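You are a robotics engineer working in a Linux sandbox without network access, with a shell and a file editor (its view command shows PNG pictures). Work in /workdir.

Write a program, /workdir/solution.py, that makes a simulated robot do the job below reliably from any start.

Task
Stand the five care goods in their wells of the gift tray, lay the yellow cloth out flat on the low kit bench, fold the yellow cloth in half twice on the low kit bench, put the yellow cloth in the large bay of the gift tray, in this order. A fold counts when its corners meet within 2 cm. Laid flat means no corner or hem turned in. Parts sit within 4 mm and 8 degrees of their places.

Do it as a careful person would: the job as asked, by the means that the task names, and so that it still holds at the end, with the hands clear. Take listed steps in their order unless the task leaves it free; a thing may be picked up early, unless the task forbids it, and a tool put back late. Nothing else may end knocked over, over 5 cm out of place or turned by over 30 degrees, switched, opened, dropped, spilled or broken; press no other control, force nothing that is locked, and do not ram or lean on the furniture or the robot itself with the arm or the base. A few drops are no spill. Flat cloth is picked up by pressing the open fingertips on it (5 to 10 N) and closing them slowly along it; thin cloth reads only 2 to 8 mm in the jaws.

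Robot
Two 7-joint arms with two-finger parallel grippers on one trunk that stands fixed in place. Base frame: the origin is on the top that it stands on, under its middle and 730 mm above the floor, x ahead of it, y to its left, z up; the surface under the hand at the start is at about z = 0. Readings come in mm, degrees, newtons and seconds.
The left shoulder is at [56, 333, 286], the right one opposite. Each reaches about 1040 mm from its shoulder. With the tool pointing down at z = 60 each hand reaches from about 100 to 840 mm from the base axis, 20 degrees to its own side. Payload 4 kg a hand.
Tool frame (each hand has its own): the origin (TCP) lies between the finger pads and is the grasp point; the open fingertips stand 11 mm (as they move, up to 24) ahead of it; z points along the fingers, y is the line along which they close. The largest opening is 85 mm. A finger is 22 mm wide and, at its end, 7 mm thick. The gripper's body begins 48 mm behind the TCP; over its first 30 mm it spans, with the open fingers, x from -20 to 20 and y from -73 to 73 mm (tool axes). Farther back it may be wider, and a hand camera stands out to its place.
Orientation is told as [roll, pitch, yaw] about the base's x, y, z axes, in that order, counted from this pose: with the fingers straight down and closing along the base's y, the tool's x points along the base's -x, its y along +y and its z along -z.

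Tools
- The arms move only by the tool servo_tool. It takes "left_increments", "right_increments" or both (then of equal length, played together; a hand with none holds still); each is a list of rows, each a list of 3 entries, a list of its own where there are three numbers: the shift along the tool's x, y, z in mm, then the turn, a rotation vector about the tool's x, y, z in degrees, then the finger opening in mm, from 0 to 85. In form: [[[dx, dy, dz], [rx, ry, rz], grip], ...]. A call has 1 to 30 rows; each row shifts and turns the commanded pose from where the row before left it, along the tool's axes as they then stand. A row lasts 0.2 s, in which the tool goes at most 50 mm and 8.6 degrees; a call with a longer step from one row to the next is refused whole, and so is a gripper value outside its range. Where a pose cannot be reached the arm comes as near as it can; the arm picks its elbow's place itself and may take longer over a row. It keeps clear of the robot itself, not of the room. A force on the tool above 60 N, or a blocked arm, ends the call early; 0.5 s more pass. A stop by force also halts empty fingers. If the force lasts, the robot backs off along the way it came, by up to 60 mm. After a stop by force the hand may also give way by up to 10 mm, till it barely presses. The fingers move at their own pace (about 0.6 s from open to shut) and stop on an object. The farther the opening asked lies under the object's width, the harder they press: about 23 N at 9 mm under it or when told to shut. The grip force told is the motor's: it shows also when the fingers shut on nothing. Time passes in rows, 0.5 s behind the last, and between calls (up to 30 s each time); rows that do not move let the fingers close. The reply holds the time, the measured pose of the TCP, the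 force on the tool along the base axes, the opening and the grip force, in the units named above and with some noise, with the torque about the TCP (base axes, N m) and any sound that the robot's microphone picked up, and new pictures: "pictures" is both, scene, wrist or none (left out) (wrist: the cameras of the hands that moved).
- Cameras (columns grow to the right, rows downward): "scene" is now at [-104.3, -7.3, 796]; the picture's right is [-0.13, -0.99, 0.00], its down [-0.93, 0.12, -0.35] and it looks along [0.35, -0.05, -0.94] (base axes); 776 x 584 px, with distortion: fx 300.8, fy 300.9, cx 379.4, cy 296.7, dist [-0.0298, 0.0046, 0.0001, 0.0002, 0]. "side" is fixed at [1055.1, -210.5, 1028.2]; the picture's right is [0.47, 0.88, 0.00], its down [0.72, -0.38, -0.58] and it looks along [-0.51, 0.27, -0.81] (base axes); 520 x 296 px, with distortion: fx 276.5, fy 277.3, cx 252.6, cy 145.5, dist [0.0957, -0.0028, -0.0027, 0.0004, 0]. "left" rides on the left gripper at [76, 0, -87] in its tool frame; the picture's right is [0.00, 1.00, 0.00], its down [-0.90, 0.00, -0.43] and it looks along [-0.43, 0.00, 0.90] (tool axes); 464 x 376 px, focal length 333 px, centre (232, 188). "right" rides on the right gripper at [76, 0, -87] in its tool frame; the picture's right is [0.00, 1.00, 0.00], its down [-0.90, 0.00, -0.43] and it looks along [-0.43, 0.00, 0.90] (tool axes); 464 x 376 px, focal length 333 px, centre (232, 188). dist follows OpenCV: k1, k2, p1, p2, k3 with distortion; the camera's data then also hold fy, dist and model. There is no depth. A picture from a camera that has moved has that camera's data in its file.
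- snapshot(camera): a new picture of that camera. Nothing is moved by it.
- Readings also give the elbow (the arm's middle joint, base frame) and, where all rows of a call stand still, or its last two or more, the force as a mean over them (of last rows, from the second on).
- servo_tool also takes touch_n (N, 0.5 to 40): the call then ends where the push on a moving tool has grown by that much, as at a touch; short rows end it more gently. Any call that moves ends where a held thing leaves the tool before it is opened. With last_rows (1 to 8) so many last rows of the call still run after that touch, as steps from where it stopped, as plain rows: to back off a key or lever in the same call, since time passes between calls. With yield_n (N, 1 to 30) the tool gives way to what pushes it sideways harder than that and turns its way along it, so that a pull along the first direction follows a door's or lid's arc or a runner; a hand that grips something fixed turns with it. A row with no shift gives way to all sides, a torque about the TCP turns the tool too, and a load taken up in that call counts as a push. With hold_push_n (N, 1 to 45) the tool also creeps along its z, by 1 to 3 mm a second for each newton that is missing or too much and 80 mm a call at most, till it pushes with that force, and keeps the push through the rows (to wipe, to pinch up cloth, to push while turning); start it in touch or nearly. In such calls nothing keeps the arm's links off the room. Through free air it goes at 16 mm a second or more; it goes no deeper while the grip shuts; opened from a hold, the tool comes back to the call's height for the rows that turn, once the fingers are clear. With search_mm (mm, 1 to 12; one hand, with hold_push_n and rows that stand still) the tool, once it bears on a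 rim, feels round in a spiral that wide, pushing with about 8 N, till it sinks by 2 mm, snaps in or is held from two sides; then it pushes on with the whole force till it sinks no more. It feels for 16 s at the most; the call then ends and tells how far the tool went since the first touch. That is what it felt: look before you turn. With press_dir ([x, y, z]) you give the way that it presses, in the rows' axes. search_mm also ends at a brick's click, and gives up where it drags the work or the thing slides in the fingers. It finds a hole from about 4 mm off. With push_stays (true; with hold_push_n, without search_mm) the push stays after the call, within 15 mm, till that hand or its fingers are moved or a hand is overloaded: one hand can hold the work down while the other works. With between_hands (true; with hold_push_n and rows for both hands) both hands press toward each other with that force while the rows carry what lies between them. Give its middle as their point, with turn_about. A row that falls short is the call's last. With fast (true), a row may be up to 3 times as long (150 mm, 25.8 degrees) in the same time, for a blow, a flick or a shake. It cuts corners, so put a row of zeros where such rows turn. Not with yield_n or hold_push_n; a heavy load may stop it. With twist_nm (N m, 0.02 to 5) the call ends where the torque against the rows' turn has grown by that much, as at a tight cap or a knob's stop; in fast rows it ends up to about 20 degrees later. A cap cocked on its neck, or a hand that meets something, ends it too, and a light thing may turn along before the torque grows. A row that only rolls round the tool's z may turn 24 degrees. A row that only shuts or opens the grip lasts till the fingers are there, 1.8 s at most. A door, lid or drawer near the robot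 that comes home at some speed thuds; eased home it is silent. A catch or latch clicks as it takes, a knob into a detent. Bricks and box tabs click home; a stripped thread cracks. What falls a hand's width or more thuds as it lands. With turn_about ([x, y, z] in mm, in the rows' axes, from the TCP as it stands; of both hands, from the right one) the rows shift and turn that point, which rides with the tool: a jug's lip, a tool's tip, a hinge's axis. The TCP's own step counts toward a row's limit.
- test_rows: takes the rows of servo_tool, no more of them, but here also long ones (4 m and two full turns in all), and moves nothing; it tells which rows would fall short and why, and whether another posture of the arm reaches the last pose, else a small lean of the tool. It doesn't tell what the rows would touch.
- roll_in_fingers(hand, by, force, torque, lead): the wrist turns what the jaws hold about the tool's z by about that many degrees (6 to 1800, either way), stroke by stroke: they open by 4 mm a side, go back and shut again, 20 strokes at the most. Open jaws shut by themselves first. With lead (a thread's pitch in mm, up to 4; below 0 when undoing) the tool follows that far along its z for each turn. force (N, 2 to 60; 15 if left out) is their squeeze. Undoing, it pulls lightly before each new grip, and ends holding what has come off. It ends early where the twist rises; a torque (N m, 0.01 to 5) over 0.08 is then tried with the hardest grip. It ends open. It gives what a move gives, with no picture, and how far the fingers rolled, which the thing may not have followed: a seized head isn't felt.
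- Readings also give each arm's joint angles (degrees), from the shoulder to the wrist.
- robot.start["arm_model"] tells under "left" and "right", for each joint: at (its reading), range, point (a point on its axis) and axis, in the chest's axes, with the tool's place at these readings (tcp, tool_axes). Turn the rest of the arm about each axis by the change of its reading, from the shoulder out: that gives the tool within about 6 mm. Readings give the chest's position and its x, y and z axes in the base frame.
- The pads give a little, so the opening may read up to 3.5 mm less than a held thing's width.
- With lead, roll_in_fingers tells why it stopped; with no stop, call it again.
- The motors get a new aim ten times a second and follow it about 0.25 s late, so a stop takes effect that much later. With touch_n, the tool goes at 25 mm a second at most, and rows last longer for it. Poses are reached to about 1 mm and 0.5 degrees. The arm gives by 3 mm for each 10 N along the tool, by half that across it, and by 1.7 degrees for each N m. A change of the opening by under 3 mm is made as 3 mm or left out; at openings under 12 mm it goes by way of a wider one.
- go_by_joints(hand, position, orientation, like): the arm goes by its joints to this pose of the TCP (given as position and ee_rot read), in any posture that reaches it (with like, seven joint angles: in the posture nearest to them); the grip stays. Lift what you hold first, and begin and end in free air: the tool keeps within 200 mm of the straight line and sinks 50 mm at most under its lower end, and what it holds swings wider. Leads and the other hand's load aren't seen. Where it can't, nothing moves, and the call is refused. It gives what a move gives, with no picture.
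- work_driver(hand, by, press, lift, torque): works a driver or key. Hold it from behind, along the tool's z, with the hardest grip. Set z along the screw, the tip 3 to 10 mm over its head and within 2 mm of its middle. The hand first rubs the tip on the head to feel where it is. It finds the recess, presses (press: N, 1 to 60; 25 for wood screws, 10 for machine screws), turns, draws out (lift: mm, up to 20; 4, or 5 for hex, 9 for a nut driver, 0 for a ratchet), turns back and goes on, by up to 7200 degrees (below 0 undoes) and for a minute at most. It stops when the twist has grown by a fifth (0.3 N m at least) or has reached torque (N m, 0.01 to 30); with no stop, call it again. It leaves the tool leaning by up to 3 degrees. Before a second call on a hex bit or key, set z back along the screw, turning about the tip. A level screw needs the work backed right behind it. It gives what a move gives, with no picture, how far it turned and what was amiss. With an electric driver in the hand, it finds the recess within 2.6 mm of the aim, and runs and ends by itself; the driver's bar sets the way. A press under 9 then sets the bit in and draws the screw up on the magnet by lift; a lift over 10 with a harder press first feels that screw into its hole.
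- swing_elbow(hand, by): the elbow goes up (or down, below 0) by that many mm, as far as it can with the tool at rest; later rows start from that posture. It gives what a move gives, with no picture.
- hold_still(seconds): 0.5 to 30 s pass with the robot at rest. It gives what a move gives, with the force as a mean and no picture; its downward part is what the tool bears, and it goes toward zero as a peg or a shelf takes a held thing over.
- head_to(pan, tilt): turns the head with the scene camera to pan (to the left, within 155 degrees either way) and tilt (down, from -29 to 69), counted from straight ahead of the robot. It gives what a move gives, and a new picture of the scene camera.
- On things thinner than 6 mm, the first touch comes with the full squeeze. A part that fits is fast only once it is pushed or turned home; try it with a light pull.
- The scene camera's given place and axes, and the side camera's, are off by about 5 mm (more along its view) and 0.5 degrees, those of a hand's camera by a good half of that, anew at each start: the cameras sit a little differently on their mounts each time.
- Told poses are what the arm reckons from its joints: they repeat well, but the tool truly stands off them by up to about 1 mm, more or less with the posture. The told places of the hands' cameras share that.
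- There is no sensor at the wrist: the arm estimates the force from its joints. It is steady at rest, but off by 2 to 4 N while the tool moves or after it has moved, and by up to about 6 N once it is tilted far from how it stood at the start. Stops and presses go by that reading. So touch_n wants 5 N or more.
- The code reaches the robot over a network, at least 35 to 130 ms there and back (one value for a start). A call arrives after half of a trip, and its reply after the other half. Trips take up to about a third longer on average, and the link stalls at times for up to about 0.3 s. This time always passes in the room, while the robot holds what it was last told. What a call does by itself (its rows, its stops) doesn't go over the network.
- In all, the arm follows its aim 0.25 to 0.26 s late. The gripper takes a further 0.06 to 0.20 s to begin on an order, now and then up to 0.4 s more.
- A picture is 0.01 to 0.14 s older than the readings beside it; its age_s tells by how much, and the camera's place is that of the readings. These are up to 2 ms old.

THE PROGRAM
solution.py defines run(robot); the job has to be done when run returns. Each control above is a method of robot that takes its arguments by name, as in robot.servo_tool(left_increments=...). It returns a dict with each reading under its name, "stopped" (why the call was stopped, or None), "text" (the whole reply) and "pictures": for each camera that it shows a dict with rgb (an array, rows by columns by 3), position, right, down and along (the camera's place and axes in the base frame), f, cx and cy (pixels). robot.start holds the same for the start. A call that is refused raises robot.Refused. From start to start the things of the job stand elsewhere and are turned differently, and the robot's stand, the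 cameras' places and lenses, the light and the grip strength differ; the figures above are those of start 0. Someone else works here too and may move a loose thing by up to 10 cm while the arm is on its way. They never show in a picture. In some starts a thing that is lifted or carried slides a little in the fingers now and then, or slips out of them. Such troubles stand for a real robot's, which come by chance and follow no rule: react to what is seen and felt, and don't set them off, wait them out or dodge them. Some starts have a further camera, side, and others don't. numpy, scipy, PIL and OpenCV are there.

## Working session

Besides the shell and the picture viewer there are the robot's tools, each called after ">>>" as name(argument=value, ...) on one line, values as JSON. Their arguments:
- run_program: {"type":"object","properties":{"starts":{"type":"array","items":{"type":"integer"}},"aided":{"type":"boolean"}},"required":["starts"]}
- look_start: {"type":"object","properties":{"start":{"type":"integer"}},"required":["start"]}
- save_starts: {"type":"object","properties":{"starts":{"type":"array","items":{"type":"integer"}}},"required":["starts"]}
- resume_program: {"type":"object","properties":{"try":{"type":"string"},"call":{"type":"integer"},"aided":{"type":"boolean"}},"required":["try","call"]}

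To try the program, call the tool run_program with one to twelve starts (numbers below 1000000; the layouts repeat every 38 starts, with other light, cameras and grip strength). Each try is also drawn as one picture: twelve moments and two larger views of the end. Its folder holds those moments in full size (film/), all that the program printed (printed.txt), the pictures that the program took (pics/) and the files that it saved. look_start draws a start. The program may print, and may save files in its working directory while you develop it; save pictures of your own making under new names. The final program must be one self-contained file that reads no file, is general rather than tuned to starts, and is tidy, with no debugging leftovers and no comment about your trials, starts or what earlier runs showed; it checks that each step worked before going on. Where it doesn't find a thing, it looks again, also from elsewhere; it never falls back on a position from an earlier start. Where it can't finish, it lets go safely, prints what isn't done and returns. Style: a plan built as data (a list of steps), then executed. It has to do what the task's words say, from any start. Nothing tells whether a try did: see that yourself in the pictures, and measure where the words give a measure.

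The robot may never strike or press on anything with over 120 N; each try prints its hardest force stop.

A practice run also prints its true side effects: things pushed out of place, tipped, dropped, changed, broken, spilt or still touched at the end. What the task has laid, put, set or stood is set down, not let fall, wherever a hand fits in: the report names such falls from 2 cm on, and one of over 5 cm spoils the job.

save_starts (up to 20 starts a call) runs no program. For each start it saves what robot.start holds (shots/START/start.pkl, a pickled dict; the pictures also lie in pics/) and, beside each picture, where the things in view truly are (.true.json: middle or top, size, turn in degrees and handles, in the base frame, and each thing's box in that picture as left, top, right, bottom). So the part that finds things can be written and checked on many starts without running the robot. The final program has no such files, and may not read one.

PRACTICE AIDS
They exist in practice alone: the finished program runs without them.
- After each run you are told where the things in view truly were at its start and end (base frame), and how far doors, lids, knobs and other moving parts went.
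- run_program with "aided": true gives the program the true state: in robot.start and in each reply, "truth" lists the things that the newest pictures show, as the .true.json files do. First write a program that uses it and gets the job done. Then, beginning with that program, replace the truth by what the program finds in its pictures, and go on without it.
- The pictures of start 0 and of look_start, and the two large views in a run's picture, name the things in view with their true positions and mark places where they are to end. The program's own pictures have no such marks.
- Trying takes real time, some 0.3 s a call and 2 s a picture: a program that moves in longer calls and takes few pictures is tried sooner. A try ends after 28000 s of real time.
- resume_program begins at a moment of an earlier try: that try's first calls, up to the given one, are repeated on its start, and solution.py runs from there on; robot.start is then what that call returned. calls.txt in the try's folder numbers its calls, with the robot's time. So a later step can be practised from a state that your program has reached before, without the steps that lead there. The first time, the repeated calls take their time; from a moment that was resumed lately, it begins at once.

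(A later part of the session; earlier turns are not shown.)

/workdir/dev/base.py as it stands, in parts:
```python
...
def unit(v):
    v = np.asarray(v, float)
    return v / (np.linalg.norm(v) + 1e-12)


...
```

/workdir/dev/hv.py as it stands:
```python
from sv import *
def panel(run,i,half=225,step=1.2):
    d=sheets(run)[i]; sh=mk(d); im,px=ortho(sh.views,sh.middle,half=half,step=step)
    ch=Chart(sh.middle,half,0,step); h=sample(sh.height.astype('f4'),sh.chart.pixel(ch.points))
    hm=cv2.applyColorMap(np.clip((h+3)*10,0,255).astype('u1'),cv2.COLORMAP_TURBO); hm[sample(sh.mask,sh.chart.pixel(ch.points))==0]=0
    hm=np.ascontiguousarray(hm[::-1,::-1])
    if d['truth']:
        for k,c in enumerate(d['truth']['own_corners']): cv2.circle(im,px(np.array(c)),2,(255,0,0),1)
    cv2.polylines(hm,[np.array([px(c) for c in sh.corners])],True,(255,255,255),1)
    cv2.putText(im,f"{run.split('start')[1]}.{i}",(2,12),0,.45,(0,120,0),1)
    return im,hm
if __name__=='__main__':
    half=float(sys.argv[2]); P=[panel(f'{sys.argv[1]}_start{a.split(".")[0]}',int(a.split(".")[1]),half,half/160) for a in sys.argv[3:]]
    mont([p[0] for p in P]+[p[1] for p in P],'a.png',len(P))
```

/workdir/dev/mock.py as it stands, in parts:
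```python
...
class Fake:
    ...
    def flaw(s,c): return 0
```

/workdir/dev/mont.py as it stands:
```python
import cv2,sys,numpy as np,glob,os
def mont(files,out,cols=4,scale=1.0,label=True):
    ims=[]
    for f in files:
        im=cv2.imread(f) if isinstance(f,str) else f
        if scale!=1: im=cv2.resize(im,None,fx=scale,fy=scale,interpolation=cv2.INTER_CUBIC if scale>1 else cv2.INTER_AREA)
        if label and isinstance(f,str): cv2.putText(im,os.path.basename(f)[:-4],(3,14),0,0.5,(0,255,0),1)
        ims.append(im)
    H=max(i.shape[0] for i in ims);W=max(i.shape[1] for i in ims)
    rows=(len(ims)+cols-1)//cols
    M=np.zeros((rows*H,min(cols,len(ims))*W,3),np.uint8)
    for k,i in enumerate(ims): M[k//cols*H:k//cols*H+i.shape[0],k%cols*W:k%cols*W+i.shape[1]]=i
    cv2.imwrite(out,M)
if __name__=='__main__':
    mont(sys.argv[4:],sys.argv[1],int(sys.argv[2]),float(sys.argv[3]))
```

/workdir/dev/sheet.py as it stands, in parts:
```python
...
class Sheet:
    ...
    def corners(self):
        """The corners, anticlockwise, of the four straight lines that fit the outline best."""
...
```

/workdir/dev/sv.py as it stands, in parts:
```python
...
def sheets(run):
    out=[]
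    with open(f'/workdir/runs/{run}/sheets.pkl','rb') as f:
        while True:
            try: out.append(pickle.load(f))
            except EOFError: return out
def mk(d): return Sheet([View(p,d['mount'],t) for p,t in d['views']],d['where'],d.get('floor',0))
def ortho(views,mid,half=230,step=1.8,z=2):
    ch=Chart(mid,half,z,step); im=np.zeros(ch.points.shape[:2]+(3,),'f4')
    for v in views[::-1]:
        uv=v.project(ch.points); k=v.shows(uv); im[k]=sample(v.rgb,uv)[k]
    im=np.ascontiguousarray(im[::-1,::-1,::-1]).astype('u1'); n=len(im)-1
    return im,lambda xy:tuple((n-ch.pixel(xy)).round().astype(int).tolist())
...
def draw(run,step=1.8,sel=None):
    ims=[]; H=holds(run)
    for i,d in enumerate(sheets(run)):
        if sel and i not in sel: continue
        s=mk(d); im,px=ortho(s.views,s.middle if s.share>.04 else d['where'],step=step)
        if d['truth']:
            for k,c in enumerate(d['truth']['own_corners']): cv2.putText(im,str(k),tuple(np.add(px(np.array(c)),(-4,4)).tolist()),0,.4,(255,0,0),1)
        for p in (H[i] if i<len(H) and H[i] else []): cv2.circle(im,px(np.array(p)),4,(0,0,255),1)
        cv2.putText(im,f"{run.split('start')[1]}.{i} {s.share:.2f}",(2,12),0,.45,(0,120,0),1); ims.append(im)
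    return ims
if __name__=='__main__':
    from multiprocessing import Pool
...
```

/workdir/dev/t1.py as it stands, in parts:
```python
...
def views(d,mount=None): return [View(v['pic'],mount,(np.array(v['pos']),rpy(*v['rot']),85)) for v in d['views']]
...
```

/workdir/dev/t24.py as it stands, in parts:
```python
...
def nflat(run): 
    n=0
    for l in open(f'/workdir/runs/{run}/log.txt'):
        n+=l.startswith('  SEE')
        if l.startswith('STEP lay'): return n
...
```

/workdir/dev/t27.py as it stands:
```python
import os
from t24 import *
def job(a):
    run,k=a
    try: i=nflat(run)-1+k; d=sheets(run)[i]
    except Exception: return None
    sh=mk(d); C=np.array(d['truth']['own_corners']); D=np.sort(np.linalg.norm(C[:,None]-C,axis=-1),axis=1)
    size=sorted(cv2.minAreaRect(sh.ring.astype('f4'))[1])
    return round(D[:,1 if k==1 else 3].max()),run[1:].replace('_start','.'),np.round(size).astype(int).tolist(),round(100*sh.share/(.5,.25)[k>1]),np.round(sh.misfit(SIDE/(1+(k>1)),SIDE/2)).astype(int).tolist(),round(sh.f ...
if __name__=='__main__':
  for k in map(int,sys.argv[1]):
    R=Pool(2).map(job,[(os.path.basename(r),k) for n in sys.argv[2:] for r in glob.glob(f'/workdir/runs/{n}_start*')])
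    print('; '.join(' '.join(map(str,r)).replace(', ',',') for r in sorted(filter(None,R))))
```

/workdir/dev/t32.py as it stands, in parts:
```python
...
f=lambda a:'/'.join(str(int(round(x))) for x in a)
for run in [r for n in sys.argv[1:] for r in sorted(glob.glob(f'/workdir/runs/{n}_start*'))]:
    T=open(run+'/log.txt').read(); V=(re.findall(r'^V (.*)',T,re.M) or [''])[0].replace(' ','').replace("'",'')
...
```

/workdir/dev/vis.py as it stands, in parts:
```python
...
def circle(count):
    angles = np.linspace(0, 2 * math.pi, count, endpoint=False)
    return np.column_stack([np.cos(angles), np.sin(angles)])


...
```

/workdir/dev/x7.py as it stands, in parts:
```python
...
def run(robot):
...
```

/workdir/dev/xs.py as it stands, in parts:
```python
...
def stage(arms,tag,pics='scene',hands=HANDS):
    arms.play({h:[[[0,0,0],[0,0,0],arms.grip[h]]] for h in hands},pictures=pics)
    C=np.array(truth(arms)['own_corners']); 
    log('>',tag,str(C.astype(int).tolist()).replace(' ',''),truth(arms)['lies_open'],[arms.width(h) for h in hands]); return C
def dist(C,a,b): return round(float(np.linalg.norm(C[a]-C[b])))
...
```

```bash
cd /workdir/dev; export OMP_NUM_THREADS=1; python3 sv.py 023 2 35 2>&1 | tail -3
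```

```text
(no output)
```

View /workdir/dev/a.png

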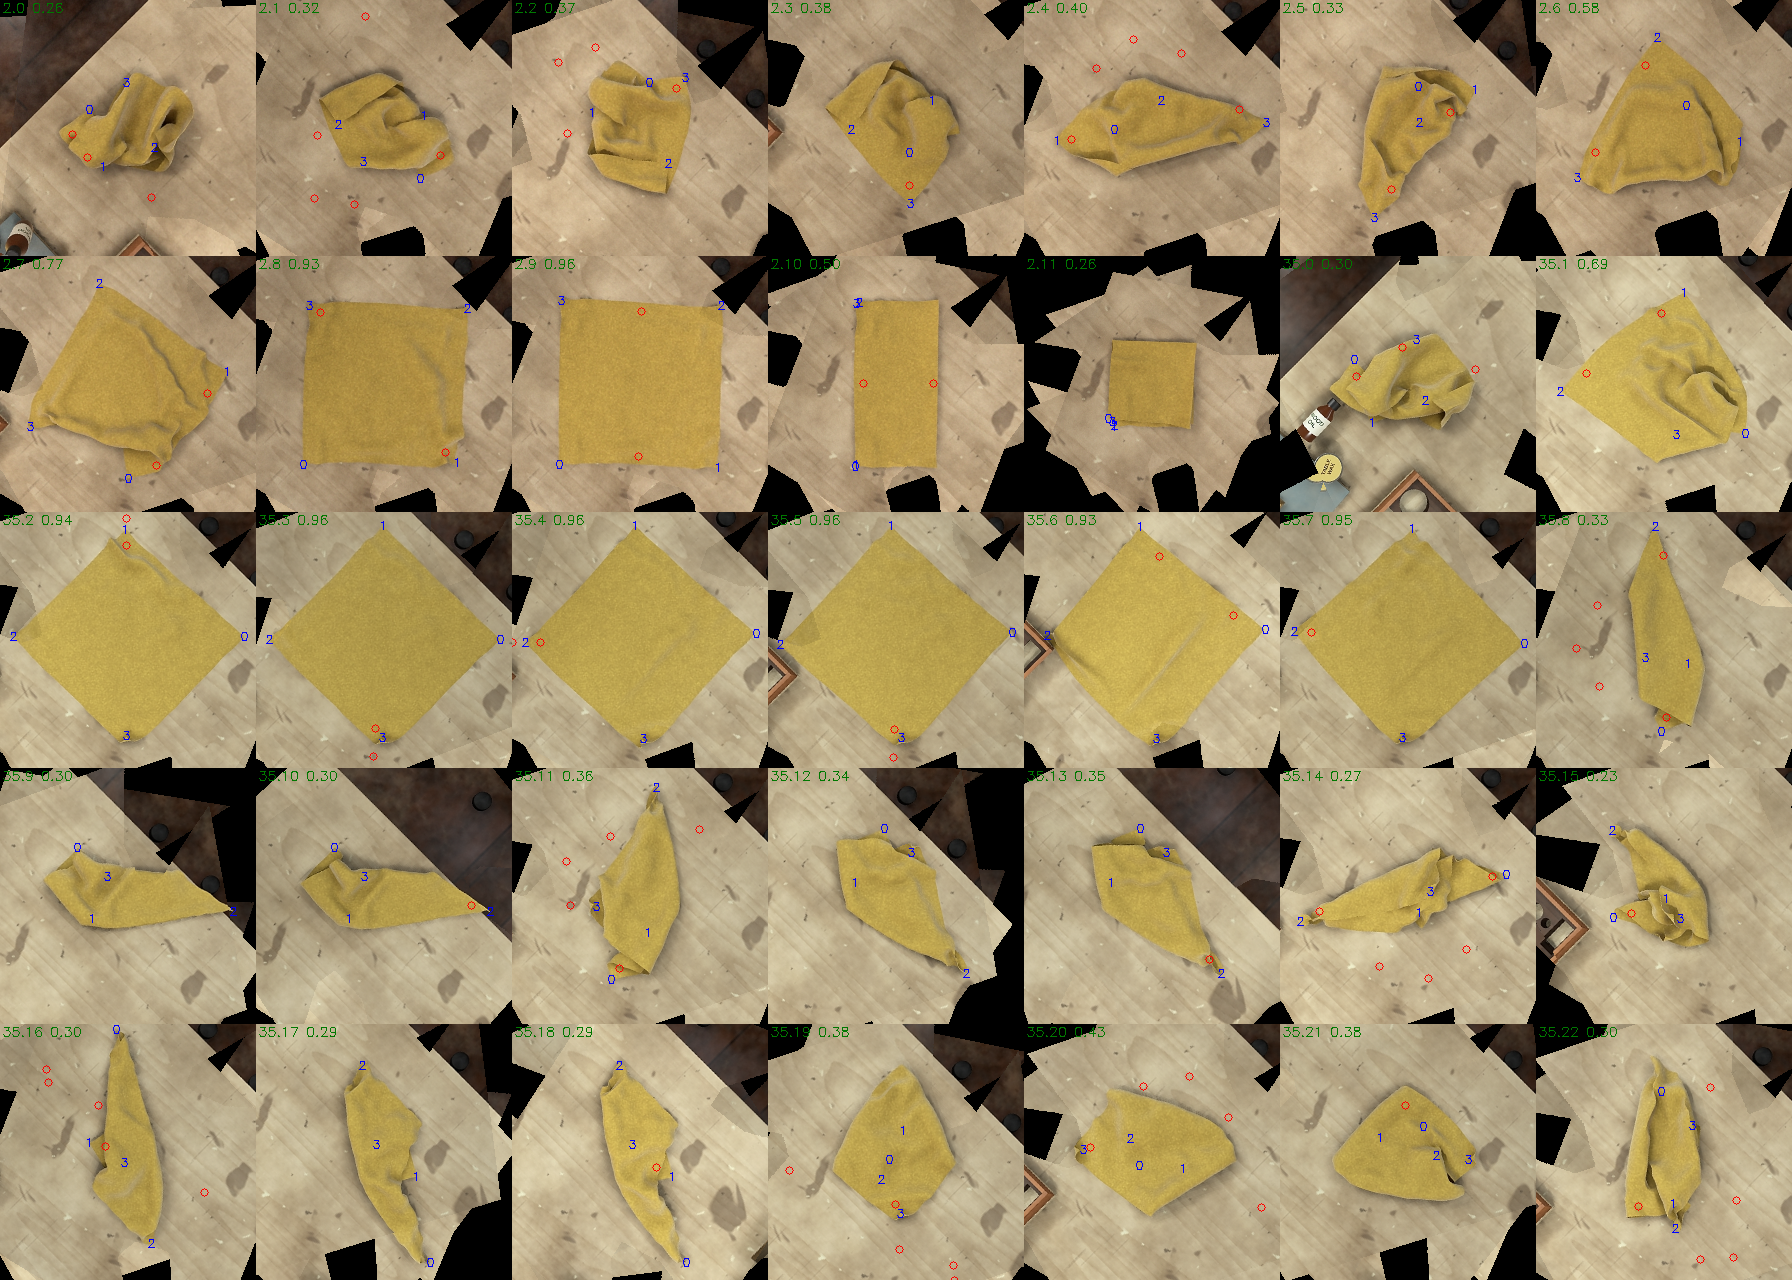

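```bash
cd /workdir/dev; export OMP_NUM_THREADS=1; cat > t35.py <<'E'
# zoom on the corners of sheets: t35.py RUN s.i:corner ...
from sv import *
def panel(run,i,k,half=45,step=.35):
    d=sheets(run)[i]; sh=mk(d); C=np.array(d['truth']['own_corners']); c=sh.corners[np.linalg.norm(sh.corners-C[k,:2],axis=1).argmin()]
    mid=c+18*unit(sh.middle-c)
    out=[]
    for v in sh.views[:2]:
        im,px=ortho([v],mid,half=half,step=step); cv2.circle(im,px(C[k]),3,(255,0,0),1); cv2.circle(im,px(c),3,(0,0,255),1)
        cv2.putText(im,f"{run[1:].replace('_start','.')}.{i} c{k} z{C[k,2]:.0f} f{sh.flaw(c):.0f} m{np.linalg.norm(sh.ring-c,axis=1).min():.0f}",(2,12),0,.45,(0,120,0),1); out.append(im)
    return out
def job(a):
    r,s,i,k=a.split('.'); return panel(f'0{r}_start{s}',int(i),int(k))
if __name__=='__main__':
    from multiprocessing import Pool
    P=Pool(2).map(job,sys.argv[1:]); mont([p[0] for p in P]+[p[1] for p in P],'a.png',len(P))
E
python3 t35.py 23.35.3.3 23.35.4.3 23.35.5.3 23.35.6.3 23.35.7.3 23.35.7.1; for r in 023_start35 028_start4 026_start7 026_start4 025_start42; do echo == $r; sed '/STEP lay_flat/q' ../runs/$r/log.txt | grep -E "^SHEET|misfit|try|lack" | sed 's/, /,/g' | awk '/^SHEET/{printf "\n%s ",$2; next} {printf "%s",$0}' | cut -c1-200; echo; done
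```

```text
== 023_start35

29  misfit [154.0,136.7,32.7] [42.0,99.0,31.2,37.6]  try draw_out 28
68  misfit [131.5,42.4,30.0] [9.5,9.0,0.6,1.3]  try hang 186
93  misfit [18.9,20.4,14.0] [4.5,0.8,12.0,4.4]  try smooth 212
96  misfit [8.0,19.4,12.8] [5.4,1.1,4.0,4.6]  try smooth 205
95  misfit [11.1,19.2,13.1] [3.6,0.7,3.9,5.1]  try smooth 205
96  misfit [7.5,19.4,13.5] [4.0,1.3,4.1,3.4]  try smooth 204
92  misfit [24.2,22.2,14.7] [3.2,1.0,4.0,13.7]  try hang 188
95  misfit [10.7,18.0,13.1] [5.1,3.5,8.6,5.1]  try shake_out 585
32  misfit [175.7,54.2,24.6] [25.8,29.0,6.9,6.4]  try draw_out 28
29  misfit [195.7,137.5,48.8] [99.0,3.2,28.9,99.0]  try shake_out 33

== 028_start4

24  misfit [213.6,32.0,30.7] [45.1,25.7,21.9,38.9]  try draw_out 13
54  misfit [114.1,35.0,20.8] [31.2,15.0,20.2,1.2]  try hang 115  try hang 60
70  misfit [85.2,13.6,11.9] [2.0,20.1,8.1,1.7]  try hang 185
94  misfit [12.4,11.3,8.2] [11.2,3.1,3.6,2.7]  lack 16.8
95  misfit [6.8,4.6,3.0] [5.0,3.4,3.2,2.9]  lack 15.7
93  misfit [14.2,6.0,3.8] [6.6,2.6,3.5,3.5]  lack 24.9
96  misfit [7.6,2.9,3.6] [4.7,2.4,2.9,3.3]  lack 14.5

== 026_start7

26  misfit [198.3,50.2,33.1] [45.2,24.4,40.8,48.2]  try draw_out 56
42  misfit [146.6,37.0,33.3] [1.2,17.0,13.0,31.3]  try hang 150
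83  misfit [138.4,52.6,60.3] [1.1,2.1,16.4,28.5]  try hang 180
84  misfit [139.8,52.8,63.5] [1.6,4.4,17.0,27.2]  try hang 176
91  misfit [38.8,20.2,16.3] [6.5,12.9,9.7,1.4]  try smooth 213
96  misfit [12.3,4.1,3.3] [6.0,6.2,5.9,1.6]  lack 9.9

== 026_start4

24  misfit [219.6,32.2,41.0] [42.0,39.2,11.6,45.0]  try draw_out 13
50  misfit [147.5,74.7,41.3] [34.4,99.0,99.0,15.9]  try draw_out 59
69  misfit [140.5,59.0,51.1] [19.7,23.5,99.0,2.4]  try hang 187
89  misfit [45.1,24.8,23.7] [4.5,1.8,5.0,13.5]  try smooth 211
89  misfit [36.3,12.7,13.2] [2.5,1.6,4.9,9.1]  try smooth 209  try smooth 205
95  misfit [12.1,10.0,5.6] [3.2,1.7,4.4,9.9]  lack 12.6

== 025_start42

24  misfit [221.4,31.3,41.0] [41.1,38.7,12.2,44.7]  try draw_out 14
60  misfit [145.9,24.6,33.5] [39.8,26.4,2.1,0.8]  try hang 186  try draw_out 60
56  misfit [144.3,34.3,36.2] [23.9,9.0,6.3,3.6]  try hang 169
67  misfit [142.6,44.9,56.2] [25.1,1.9,20.0,33.3]  try hang 88
80  misfit [89.3,29.3,47.3] [25.4,4.7,8.4,35.9]  try hang 147
82  misfit [80.8,42.4,30.9] [6.1,6.2,12.1,27.9]  try hang 156
```

View /workdir/dev/a.png

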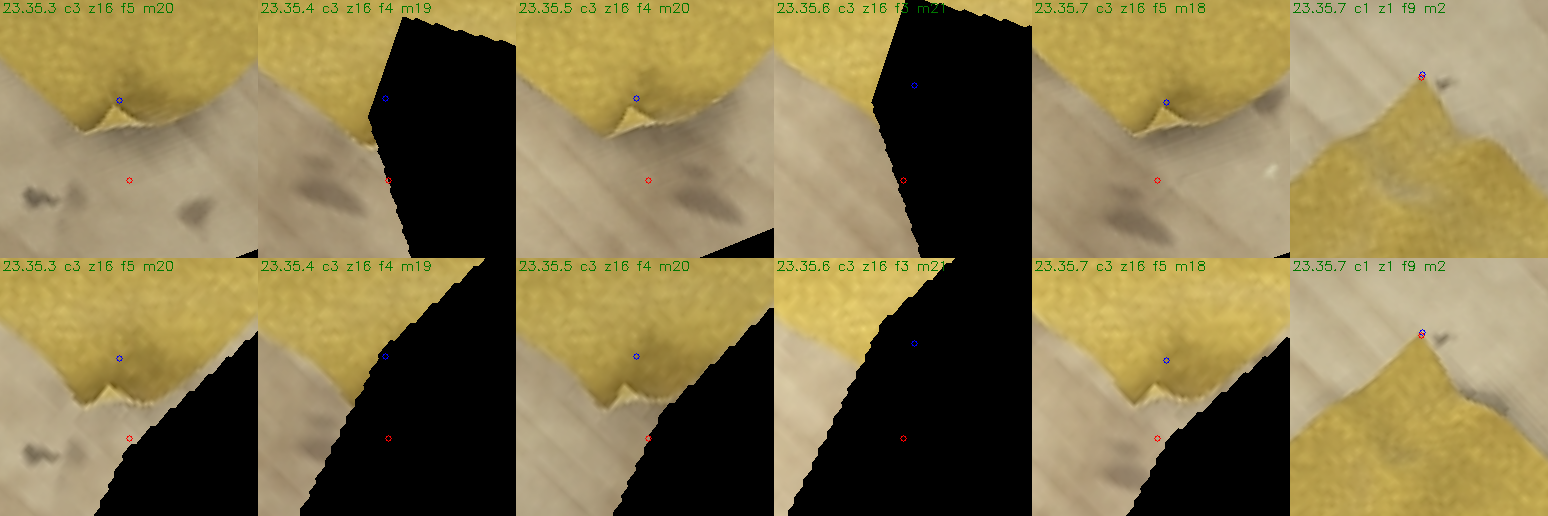

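```bash
cd /workdir/dev; export OMP_NUM_THREADS=1; cat t24.py | head -8; python3 t27.py 2 025 026 027 028 | tr ';' '\n'
```

```text
from hv import *
from multiprocessing import Pool
def nflat(run): 
    n=0
    for l in open(f'/workdir/runs/{run}/log.txt'):
        n+=l.startswith('  SEE')
        if l.startswith('STEP lay'): return n
def job(a):
8 28.14 [149,151] 99 [4,3,4] 4.9
 9 28.17 [149,152] 99 [2,3,2] 4.7
 10 28.27 [148,151] 98 [4,3,4] 5.5
 11 26.14 [149,149] 100 [1,3,1] 3.8
 11 26.36 [149,150] 101 [2,3,1] 6.2
 11 28.0 [150,150] 101 [3,4,3] 4.9
 11 28.22 [148,150] 99 [2,3,1] 5.5
 11 28.37 [149,150] 100 [2,4,4] 6.2
 12 26.17 [149,151] 101 [2,3,2] 6.9
 12 28.30 [148,151] 99 [2,2,1] 4.5
 12 28.36 [149,150] 100 [1,3,2] 6.0
 14 25.45 [149,150] 99 [2,8,5] 6.6
 14 25.52 [149,150] 100 [2,2,2] 3.8
 14 26.37 [150,154] 102 [6,9,6] 6.4
 15 25.43 [149,149] 100 [2,3,2] 5.5
 16 25.63 [149,151] 100 [3,6,4] 3.6
 16 26.25 [150,151] 101 [4,9,8] 3.6
 18 27.0 [150,152] 101 [3,6,5] 4.5
 18 27.30 [148,154] 100 [6,5,3] 5.1
 19 25.60 [154,156] 103 [9,10,8] 7.6
 19 26.5 [149,150] 100 [2,2,1] 6.1
 19 27.36 [149,154] 102 [6,8,6] 6.2
 21 27.7 [150,155] 103 [7,7,6] 5.0
 22 25.65 [150,154] 101 [3,8,6] 5.9
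 23 28.4 [153,159] 102 [8,12,9] 11.4
 24 25.75 [148,158] 102 [6,10,9] 3.4
 28 28.7 [152,156] 102 [9,9,8] 5.2
 33 27.4 [163,165] 109 [12,21,17] 9.4
 38 27.14 [151,163] 102 [12,12,9] 5.3
 39 27.17 [159,160] 107 [10,19,14] 6.0
 49 28.5 [152,171] 105 [25,16,14] 6.8
 50 27.27 [158,169] 106 [17,21,18] 6.6
 56 27.25 [160,174] 109 [18,18,16] 3.6
 85 25.74 [165,186] 113 [24,24,24] 7.2
 87 26.30 [164,185] 111 [20,23,21] 15.9
 97 26.22 [177,181] 114 [29,31,20] 9.7
 105 25.38 [178,191] 116 [53,48,23] 10.3
 108 25.68 [187,190] 120 [44,42,22] 16.0
 114 26.27 [175,183] 112 [36,37,20] 7.7
 120 26.0 [185,201] 121 [68,59,27] 5.8
 122 28.25 [185,193] 119 [60,54,24] 4.7
 199 25.55 [170,248] 132 [98,32,14] 24.0
```

```bash
cd /workdir/dev; cat goods.py; cat x4.py
```

```text
# ---------------------------------------------------------------- choosing grips

# Heights on each thing's axis at which it is gripped, and how far the fingertips may reach past that point.
GRIPS = {'tin': ((20,), (6, 9)), 'bottle': ((38, 47), (14, 9, 5)), 'dauber': ((42,), (14, 9, 5)),
         'stick': ((29,), (10, 6, 2.5)), 'block': ((20,), (9, 5, 2.5))}
FOUND = 0.24
Move = namedtuple('Move', 'merit name pick opening thickness goal place')


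@functools.cache
def hand_balls(opening, held):
    """The hand as balls (x, y, z, radius) in the tool frame, with the fingertips as far ahead as they come."""
    tip = tip_length(held)
    balls = [[x, side * (opening / 2 + y), tip - 2 - back, 2]
             for back, thick in ((0, 7), (8, 7), (16, 7.5), (26, 12), (38, 17))
             for y in (2, thick - 2) for x in (-9, 0, 9) for side in (1, -1)]
    balls += [[0, side * (opening / 2 + 12), tip - 54, 14] for side in (1, -1)]
    balls += [[0, y, -68, 20] for y in (-53, -27, 0, 27, 53)] + [[-30, 0, -100, 24]]
    balls += [[78, y, -100, 22] for y in (-25, 0, 25)] + [[0, 0, z, 48] for z in range(-125, -330, -40)]
    return np.array(balls)


def clearance(balls, poses, solids):
    """For each pose, the least gap between the balls and the solids or the bench top."""
    p, R = (np.array(part) for part in zip(*poses))
    points = p[:, None] + balls[:, :3] @ R.transpose(0, 2, 1)
    gaps = points[..., 2] + 1.5
    low, high = points.min((0, 1)) - 60, points.max((0, 1)) + 60
    for solid in solids:
        size = np.linalg.norm(solid.half)
        if (solid.p + size > low).all() and (solid.p - size < high).all():
            gaps = np.minimum(gaps, solid.distance(points))
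    return (gaps - balls[:, 3]).min(1)


def lean_of(R):
    return math.degrees(math.acos(np.clip(-R[2, 2], -1, 1)))


def plumb(R):
    """The nearest orientation with the fingers straight down."""
    return turn(unit(cross(R[:, 2], -UP)) * lean_of(R)) @ R


def relative(frame_pose, pose):
    return frame_pose[1].T @ (pose[0] - frame_pose[0]), frame_pose[1].T @ pose[1]


def compose(frame_pose, pose):
    return frame_pose[0] + frame_pose[1] @ pose[0], frame_pose[1] @ pose[1]


def raised(pose, by):
    return pose[0] + UP * by, pose[1]


def backed(pose, by):
    return pose[0] - by * pose[1][:, 2], pose[1]


class Bench:
    """What is known of the bench and the things on it, and the looking that keeps it up to date."""

    def __init__(self, arms):
        self.arms, self.mount = arms, np.zeros(6)
        self.top = self.tray = self.board = self.heap = None
        self.goods = {}

    def view(self):
        """The left camera's picture from the last move."""
        view = View(self.arms.now['pictures']['left'], self.mount, (*self.arms.pose('left'), self.arms.width('left')))
        view.raw = self.arms.now['pictures']['left'], (*self.arms.pose('left'), self.arms.width('left'))  #DBG
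        return view

    def look(self, target, distance, slant, bearings):
        """Pictures of target from several sides; at bearing 0 the camera stands beyond it."""
        views, target = [], np.asarray(target, float)
        self.arms.straighten('left')
        azimuth = heading(target - self.arms.shoulder['left'])
        if self.arms.now['left_joint angles'][6] * self.arms.posture('left', target, rpy(0, 0, azimuth + 180 + bearings[0])).roll < 0:
            bearings = bearings[::-1]
        for bearing in bearings:
            poses = []
            for nearer, less, turned in itertools.product((1, 0.85, 0.7), (0, 10, 20), (1, 0.7, 1.3)):
                R = rpy(0, 25.5 - slant + less, azimuth + 180 + bearing * turned)
                poses.append((target - R @ (nearer * distance * np.array([-0.43, 0, 0.903]) + [76, 0, -87]), R))
            pose = max(poses, key=lambda pose: min(self.arms.ease('left', *pose), 3))
            p, R = self.arms.pose('left')
            self.arms.go({'left': [(at(p, max(p[2], 135)),), (*pose, 85), (None,)]}, pictures='wrist')
            if 'left' in self.arms.now['pictures']:
                views.append(self.view())
        return views

    def others(self, without):
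        return [Solid(*pose, GOODS[name].size, GOODS[name].round) for name, pose in self.goods.items() if name != without]

    def solids(self, without=None):
        solids = TRAY.solids(*self.tray) + [s for s in (self.board, self.heap) if s]
        if self.board:
            solids.append(Solid(at(self.board.p, 14), self.board.R, (32, 32, 10)))
        return solids + self.others(without)

    def well(self, name):
        return compose(self.tray, (np.array([Tray.WELLS[name][0], Tray.ROW, Tray.SEAT + GOODS[name].height / 2]), np.eye(3)))

    def seated(self, name):
        if name not in self.goods:
            return False
        p, R = relative(self.well(name), self.goods[name])
        return np.linalg.norm(p[:2]) < 3 and abs(p[2]) < 4.5 and R[2, 2] > 0.995

    def survey(self):
        """Finds the bench and the tray, and sets the left camera's mount right by the tray's edges."""
        scene = View(self.arms.robot.start['pictures']['scene'])
        self.arms.go({'right': [(self.arms.shoulder['right'] + [280, 20, -20],)]})
        for pan in (20, -20, 50):
            self.top = find_bench(scene)
            p = find_tray([scene], self.top, self.top.p, 560, 4)[1]
            high = self.look(p + at(130 * unit((p - self.arms.shoulder['left'])[:2]), 0), 580, 3, (-80, 80))
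            _, p, R = find_tray(high, self.top, p, 60, 2.5)
            views = self.look(p + R @ [0, -85, 20], 275, 20, (-125, -45, 45, 125))
            self.mount[:] = 0
            p, R, support = fit_edges(TRAY, p, R, views + high, (10, 10, 0.7, 0.1, 0.1, 3), (14, 8, 4, 3, 2, 1.5, 1.5), self.mount)
            log('tray', p, heading(R[:, 0]), support, self.mount)
            if support > 0.55:
                self.tray = p, R
                self.board = find_board(high, p, 450, 3)
                self.note_heap(high, p, 520)
                return True
            self.arms.now = self.arms.robot.head_to(pan=pan, tilt=62)
            scene = View(self.arms.now['pictures']['scene'])
        return False

    def note_heap(self, views, middle, half):
        chart = Chart(middle, half, 12, 3)
        patch = largest_patch((chart.paint(views, lambda v: v.colour('cloth'))[0] > 0.4) & (self.top.inset(chart.points) > -20))
        if patch is not None and cv2.contourArea(patch) * chart.step ** 2 > 4000:
            self.heap = Heap(chart, cv2.fillPoly(np.zeros(chart.points.shape[:2], np.uint8), [patch], 1))

    def follow_tray(self, views):
        """Brings the tray's pose up to date, with what stands in it."""
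        inside = {name: relative(self.tray, pose) for name, pose in self.goods.items() if self.seated(name)}
        freedom = (2, 2, 0.01, 0.01, 0.01, 0.6)
        p, R, support = fit_edges(TRAY, *self.tray, views, freedom, (3, 2, 1.5))
        if support < 0.4:
            _, p, R = find_tray(views, self.top, self.tray[0], 140, 2.5)
            p, R, support = fit_edges(TRAY, p + UP * self.tray[0][2], R, views, (5, 5, 0.01, 0.01, 0.01, 3), (8, 4, 3, 2, 1.5))
        log('follow', p - self.tray[0], support)
        if support >= 0.4:
            self.tray = p, R
            self.goods.update({name: compose(self.tray, pose) for name, pose in inside.items()})
        return support >= 0.4

    def note(self, name, views, middle, radius):
        """Looks for one of the goods, in its well and within radius of middle."""
        fit, well = (0.0,), self.well(name)
        if np.linalg.norm((well[0] - middle)[:2]) < radius + 10:
            fit = refine(GOODS[name], *well, views, (1, 1, 2, 3, 3, 2), above=Tray.INSERT + 1)
        if fit[0] < 1.4 * FOUND:
            fit = max(fit, locate(name, views, middle, radius), key=lambda fit: fit[0])
        quality, p, R = (*fit, None, None)[:3]
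        log('note', name, radius, round(quality, 2), *err(self, name, p, R))
        if quality < FOUND or self.top.inset(p) < -15:
            return False
        self.goods[name] = p, R
        return True

    def note_wells(self):
        """Checks what stands in the wells."""
        views = self.look(self.well('dauber')[0], 260, 30, (-100, 60))
        self.follow_tray(views)
        for name, (p, _) in list(self.goods.items()):
            if np.linalg.norm((p - self.well(name)[0])[:2]) < 20 and not self.note(name, views, self.well(name)[0], 60):
                del self.goods[name]

    def inspect(self, target):
        """A close look round a place, for all the loose goods near it."""
        views = self.look(at(target, 20), 285, 32, (-115, 0, 115))
        for name in GOODS:
            if name not in self.goods:
                self.note(name, views, target, 160)
            elif not self.seated(name) and np.linalg.norm((self.goods[name][0] - target)[:2]) < 100:
                p = self.goods.pop(name)[0]
                self.note(name, views, p, 15) or self.note(name, views, p, 150)

    def search(self, first=None):
        """Looks over the bench, place by place, until all the goods are found."""
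        middle = self.board.p if self.board else self.tray[0]
        places = [middle] + [middle + at(200 * d, 0) for d in circle(6)] + [self.tray[0] + self.tray[1] @ [x, -280, 0] for x in (120, -120)]
        for place in ([] if first is None else [first]) + [p for p in places if self.top.inset(p) > 0]:
            if len(self.goods) == len(GOODS):
                break
            views = self.look(at(place, 15), 430, 24, (-120, -40, 40, 120))
            if place is middle:
                self.board = find_board(views, middle, 200, 2) or self.board
            for name in GOODS:
                if name not in self.goods:
                    self.note(name, views, place, 250)


class Packer:
    """Stands the goods in their wells with the left hand."""

    def __init__(self, arms, bench):
        self.arms, self.bench = arms, bench
        self.misses = dict.fromkeys(GOODS, 0)

    def holds(self, name):
        """Ways to hold a thing: merit, the tool's pose in the thing's frame, the thickness between the jaws, the side."""
        shape, (p, R) = GOODS[name], self.bench.goods[name]
        slants = (0, 15, 30) if R[2, 2] > 0.85 else (0, 15, 30, 45, 55, 65, 90)
        sides = range(0, 360, 15 if shape.round else 90)
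        for height, depth, slant, sign, side in itertools.product(*GRIPS[name], slants, (1, -1), sides):
            L = turn([0, 0, side]) @ turn([0, sign * slant, 0]) @ DOWN
            lean = lean_of(R @ L)
            if lean < 56 and (slant or sign > 0) and (slant < 45 or abs((R @ L)[2, 1]) < 0.3):
                thickness = shape.size[0 if side % 180 else 1]
                merit = 0.2 * depth - 0.05 * slant - 0.04 * lean - 0.002 * max(slant - 45, 0) ** 2 - 6 * abs((R @ L)[2, 1]) * (slant > 30)
                yield merit, (UP * (height - shape.height / 2) + (depth - tip_length(thickness)) * L[:, 2], L), thickness, side

    def goals(self, name, side):
        """Where a thing may be set down, as (kind, merit, poses): its well, or the free bench for a new grip."""
        shape, bench = GOODS[name], self.bench
        p, R = bench.well(name)
        column = np.vstack([p + UP * z + 0.6 * shape.hull @ R.T for z in (0, 20)])
        if all(solid.distance(column).min() > 0 for solid in bench.others(name)):
            yield 'well', 14, [(p, R @ turn([0, 0, yaw])) for yaw in range(0, 360, 15 if shape.round else 180)]
        spots = [bench.tray[0] + bench.tray[1] @ [x, y, 0] for y in (-245, -320) for x in (130, 40, -50)]
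        spots = [s for s in spots if bench.top.inset(s) > 80 and min(o.distance(at(s, 8)[None])[0] for o in bench.solids(name)) > 75]
        yaws = [turn([0, 0, yaw]) for yaw in range(0, 360, 30)]
        yield 'stand', 6 if bench.goods[name][1][2, 2] < 0.95 else -12, [(at(s, shape.height / 2), Z) for s in spots for Z in yaws]
        if bench.goods[name][1][2, 2] < 0.5:
            lying = [Z @ turn([0, 90 * way_up, 0]) @ turn([0, 0, -side]) for Z in yaws for way_up in (1, -1)]
            yield 'lay', -3, [(at(s, -(shape.hull @ Q[2]).min()), Q) for s in spots[:2] for Q in lying]

    def best_move(self, name):
        shape, solids = GOODS[name], self.bench.solids(name)
        p, R = self.bench.goods[name]
        if shape.round:
            R = turn([0, 0, heading(R[:, 2])]) @ turn([0, lean_of(-R), 0])
            self.bench.goods[name] = p, R
        picks = []
        for thickness, holds in itertools.groupby(sorted(self.holds(name), key=lambda h: h[2]), key=lambda h: h[2]):
            holds = [(h, compose((p, R), h[1])) for h in holds]
            holds = [(h, pose, min(self.arms.ease('left', *pose), self.arms.ease('left', *backed(pose, 70)))) for h, pose in holds]
            holds = [hold for hold in holds if hold[2] > 0]
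            for play in (11, 7, 4) if holds else ():
                balls = hand_balls(thickness + 2 * play, thickness)
                gaps = np.minimum(*(clearance(balls, [backed(hold[1], by) for hold in holds], solids) for by in (0, 20)))
                picks += [(h[0] + 0.6 * min(gap, 8) + 4 * min(gap - 2, 0) + 0.3 * play + 0.06 * min(ease, 20), h, pose, thickness + 2 * play)
                          for (h, pose, ease), gap in zip(holds, gaps) if gap > -1.5]
        best, tried = None, set()
        for merit, (_, hold, thickness, side), pose, opening in sorted(picks, key=lambda pick: -pick[0]):
            kind = (round(hold[0][2]), round(hold[1][2, 2], 2), round(hold[1][2, 0], 2), 0 if shape.round else side)
            if kind in tried or (best and merit + 18 < best.merit):
                continue
            tried.add(kind)
            for goal, bonus, targets in self.goals(name, side):
                tools = [compose(target, hold) for target in targets]
                tools = [(tool, min(self.arms.ease('left', *tool), self.arms.ease('left', *raised(tool, 60)))) for tool in tools]
                tools = [(tool, ease) for tool, ease in tools if ease > 0 and lean_of(tool[1]) < (35 if goal == 'well' else 70)]
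                gaps = clearance(hand_balls(thickness + 4, thickness), [tool for tool, _ in tools], solids) if tools else []
                for (tool, ease), gap in zip(tools, gaps):
                    worth = merit + bonus + 0.7 * min(gap, 4) + 0.04 * min(ease, 30)
                    if gap > 0.3 and (not best or worth > best.merit):
                        best = Move(worth, name, pose, opening, thickness, goal, tool)
        return best

    def grasp(self, move):
        """Takes hold of the thing, if a last look finds it and its neighbours where they were."""
        arms, bench, shape = self.arms, self.bench, GOODS[move.name]
        hover = backed(move.pick, 70)
        arms.go({'left': [(at(hover[0], max(hover[0][2], 135)), hover[1], 85), hover, (None,)]}, pictures='wrist')
        if arms.now['stopped']:
            return False
        p, R = bench.goods[move.name]
        q, _, support = fit_edges(shape, p, R, [bench.view()], (2, 2, 0.5, 1, 1, 2), (4, 3, 2, 1.5))
        log('hover', round(support, 2), q - p)
        if support < 0.3 or np.linalg.norm(q - p) > 3:
            return False
        arms.go({'left': [(None, None, move.opening), (None,), backed(move.pick, 50)]}, step=20)
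        stopped = arms.go({'left': [move.pick]}, step=5, touch_n=12)
        if stopped and np.linalg.norm(arms.pose('left')[0] - move.pick[0]) > 2.5:
            show(arms, 'blocked', ['left'])
            return self.withdraw(move.opening)
        arms.go({'left': [(None, None, 0), (None,)]})
        show(arms, 'closed', ['left'])
        return abs(arms.width('left') - move.thickness + 2) < 7 or self.withdraw(move.opening)

    def withdraw(self, opening):
        self.arms.go({'left': [(None, None, opening), (None,)]})
        pose = self.arms.pose('left')
        self.arms.go({'left': [backed(pose, 12), (*backed(pose, 24), opening + 6), backed(pose, 70)]}, step=12)
        return False

    def carry(self, move, held, to):
        """Carries the thing over the others, with room for it to slide down in the fingers."""
        arms = self.arms
        shape, solids, start = GOODS[move.name], self.bench.solids(move.name), arms.pose('left')
        load = held[0] + shape.hull @ held[1].T
        load = np.vstack([load, load + [0, 0, 22]])
        balls = np.vstack([hand_balls(move.thickness, move.thickness), np.column_stack([load, np.zeros(len(load))])])
        for lift in range(20, 200, 10):
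            level = max(start[0][2] + lift, to[0][2])
            stops = [(at(start[0], level), start[1]), (at(to[0], level), to[1])]
            if min(arms.ease('left', *pose, passing=True) for pose in arms.trace('left', stops)) < 4:
                stops[1:1] = [(p, plumb(R)) for p, R in stops]
            if clearance(balls, arms.trace('left', stops), solids).min() > 8:
                break
        log('carry', lift, len(stops))
        if not arms.go({'left': [raised(start, 10)]}, step=10):
            arms.go({'left': stops + [to, (None,)]}, step=28, angle=7, pictures='wrist')
        if self.holding(move) and not arms.reached('left', to):
            log('SHORT')
            arms.go_by_joints('left', *raised(to, 110))
            arms.go({'left': [to, (None,)]}, step=28, pictures='wrist')

    def holding(self, move):
        return self.arms.width('left') > min(move.thickness - 8, 12)

    def sense_hold(self, move, held):
        """The thing's pose in the fingers, from the picture of the last move."""
        shape, view, tool = GOODS[move.name], self.bench.view(), self.arms.pose('left')
        view.eye, view.axes = tool[1].T @ (view.eye - tool[0]), view.axes @ tool[1]
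        sag = unit(-tool[1][2] * [1, 0, 1])
        slid = [(held[0] + down * sag + aside * cross(sag, [0, 1, 0]), turn([0, pitch, 0]) @ held[1])
                for down in range(0, 45, 6) for aside in (-10, -5, 0, 5, 10) for pitch in (-9, 0, 9)]
        order = np.argsort(-colour_match(shape, *map(np.array, zip(*slid)), [view], -999))
        guesses = [(held, 1.25, 4, 1)] + [(slid[i], 1, 9, 3) for i in order[:60]]
        fits = []
        for pose, trust, reach, play in guesses:
            p, R, support = fit_edges(shape, *pose, [view], (play, 0.3, play, 0.3, play, 0.3), (reach, 4, 3, 2, 1.5), above=-999)
            tilt = np.linalg.norm(turn_of(R @ held[1].T))
            fits.append((trust * support * colour_match(shape, p[None], R[None], [view], -999)[0] ** 0.3 / (1 + tilt / 100), p, R))
        quality, p, R = max(fits, key=lambda fit: fit[0])
        t = truth(self.arms, NAMES[move.name])
        log('held', int(100 * quality), int(100 * fits[0][0]), p - held[0], turn_of(R @ held[1].T), 'true', relative(tool, (np.array(t['centre']), np.eye(3)))[0] - held[0] if t else '', t['tilt'] if t else '')
        dump(self.arms, move, held, self.bench.mount, t)
        return (p, R) if quality > 0.22 else held

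    def set_down(self, move, held, target):
        """Lowers the thing onto its place, feeling for the well where it meets the rim."""
        arms = self.arms
        R = target[1] @ held[1].T
        tool = target[0] - R @ held[0], R
        arms.go({'left': [raised(tool, 30), (None,), (None,)]}, step=10)
        arms.go({'left': [raised(tool, -8)]}, step=3, touch_n=6)
        show(arms, 'down', ['left']); log('  over', arms.pose('left')[0] - tool[0])
        if move.goal == 'well' and 5 < arms.pose('left')[0][2] - tool[0][2] < 17 and self.holding(move):
            still = [[[0, 0, 0], [0, 0, 0], arms.grip['left']]] * 3
            arms.play({'left': still}, hold_push_n=8, search_mm=4, press_dir=(-R[2]).tolist())
            log('  search', arms.pose('left')[0] - tool[0], arms.now['text'].splitlines()[-1][:200])
        return arms.pose('left')[0][2] - tool[0][2] < 5

    def shift(self, move):
        """Takes one thing to its well or to a place for a new grip."""
        arms, bench, name = self.arms, self.bench, move.name
        log('MOVE', name, move.goal, round(move.merit, 1), move.pick[0], 'lean', round(lean_of(move.pick[1])), round(lean_of(move.place[1])), move.opening)
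        if not self.grasp(move):
            return False
        p, R = bench.goods.pop(name)
        planned = relative(move.pick, (p, R))
        held = relative(arms.pose('left'), (p, R))[0] * [1, 0, 1], planned[1]
        target = compose(move.place, planned)
        on_tray, landed = relative(bench.tray, target), False
        self.carry(move, held, raised(move.place, 45))
        for attempt in range(3):
            if self.holding(move) and (attempt or 'left' not in arms.now['pictures']):
                arms.go({'left': [raised(arms.pose('left'), 30), (None,)]}, step=15, pictures='wrist')
            if not self.holding(move):
                show(arms, 'lost', ['left'])
                return self.withdraw(85)
            if move.goal == 'well':
                bench.follow_tray([bench.view()])
                target = compose(bench.tray, on_tray)
            held = self.sense_hold(move, held)
            landed = self.set_down(move, held, target)
            if landed:
                break
        self.withdraw(arms.width('left') + 6)
        bench.goods[name] = target
        return landed

    def fill_wells(self):
        bench, last = self.bench, None
        for _ in range(22):
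            bench.search(last)
            waiting = [name for name in bench.goods if not bench.seated(name)]
            moves = [move for move in map(self.best_move, waiting) if move]
            if not moves:
                break
            name = max(moves, key=lambda move: move.merit - 5 * self.misses[move.name]).name
            last = bench.goods[name][0]
            bench.inspect(last)
            move = name in bench.goods and self.best_move(name)
            if not move or not self.shift(move):
                self.misses[name] += 1
            last = self.arms.pose('left')[0]
            if move and move.goal == 'well':
                bench.note_wells()
        return all(bench.seated(name) for name in GOODS)
def run(robot):
    arms=Arms(robot); bench=Bench(arms)
    ok=bench.survey() and Packer(arms,bench).fill_wells()
    print(ok); log('DONE',ok,arms.now['clock'])
```

```bash
cd /workdir/dev; export OMP_NUM_THREADS=1; cat > t36.py <<'E'
# near-flat sheets: per corner true offset from fitted corner, z, missing, flaw
import os
from t24 import *
def job(run):
    out=[]
    try: n=nflat(run); S=sheets(run)[:n]
    except Exception: return out
    for i,d in enumerate(S):
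        if d['truth']['lies_open']<0.88: continue
        sh=mk(d); C=np.array(d['truth']['own_corners'])
        for k in range(4):
            c=sh.corners[np.linalg.norm(sh.corners-C[k,:2],axis=1).argmin()]
            out.append((round(float((C[k,:2]-c)@unit(sh.middle-c))),int(C[k,2]),round(np.linalg.norm(sh.ring-c,axis=1).min()),round(sh.flaw(c)),run[1:].replace('_start','.')+f'.{i}.{k}'+'*'*(i==n-1),d['truth']['lies_open']))
    return out
if __name__=='__main__':
    R=sum(Pool(2).map(job,[os.path.basename(r) for n in sys.argv[1:] for r in glob.glob(f'/workdir/runs/{n}_start*')]),[])
    print(len(R),'inset z missing flaw'); print('; '.join(' '.join(map(str,r)) for r in sorted(R,reverse=True) if r[0]>8 or r[1]>6 or r[2]>8))
    print(sorted(r[5] for r in R if r[4].endswith('0*')))
E
python3 t36.py 025 026 027 028
```

```text
424 inset z missing flaw
97 1 28 29 26.27.1.2 0.88; 96 1 29 29 27.27.1.2 0.88; 95 1 28 30 28.27.1.2 0.88; 70 1 27 12 28.5.1.3 0.91; 69 1 27 16 25.43.1.3 0.9; 67 1 26 12 27.5.1.3 0.9; 38 1 20 20 25.55.2.2 0.95; 20 1 23 2 26.27.1.1 0.88; 19 1 23 2 28.27.1.1 0.88; 19 1 22 2 27.27.1.1 0.88; 16 14 16 5 26.4.3.3 0.91; 16 1 14 7 25.65.3.1* 1.0; 16 1 9 14 25.55.3.2 0.97; 15 1 14 8 25.65.2.1 0.99; 12 19 11 11 28.4.3.3 0.97; 12 14 11 2 26.4.4.3 0.92; 12 1 7 9 25.55.4.2* 1.0; 11 14 10 3 26.4.5.3* 0.98; 10 6 13 3 26.27.1.3 0.88; 10 6 12 2 27.27.1.3 0.88; 9 6 12 2 28.27.1.3 0.88; 7 13 7 6 27.4.3.3 0.98; 7 12 7 6 26.5.2.3 0.97; 7 1 16 10 27.17.2.0 0.95; 7 1 10 4 25.55.2.1 0.95; 7 1 9 1 26.37.2.1 0.96; 6 11 5 5 28.5.2.3 0.98; 6 1 9 2 25.43.1.2 0.9; 5 11 5 3 27.4.4.3* 1.0; 4 11 3 3 26.5.3.3* 1.0; 4 7 4 5 25.43.2.3 0.97; 3 11 2 3 28.5.3.3* 1.0; 3 7 4 4 25.43.3.3* 1.0; 2 8 3 5 27.5.2.3 0.96; 2 7 3 5 28.4.4.3 0.98; 0 7 1 3 27.5.3.3* 1.0; 0 1 15 10 25.45.3.3 0.95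; -1 7 1 7 28.4.5.3 0.96; -2 2 9 8 26.7.4.3 0.93; -2 1 10 3 26.17.2.2 0.92
[0.98, 0.98, 0.98, 0.99, 0.99, 1.0, 1.0, 1.0, 1.0, 1.0, 1.0, 1.0, 1.0, 1.0, 1.0, 1.0, 1.0, 1.0, 1.0, 1.0, 1.0, 1.0, 1.0, 1.0, 1.0, 1.0, 1.0, 1.0, 1.0, 1.0, 1.0, 1.0, 1.0, 1.0, 1.0, 1.0, 1.0, 1.0, 1.0, 1.0, 1.0, 1.0, 1.0, 1.0, 1.0, 1.0, 1.0]
```

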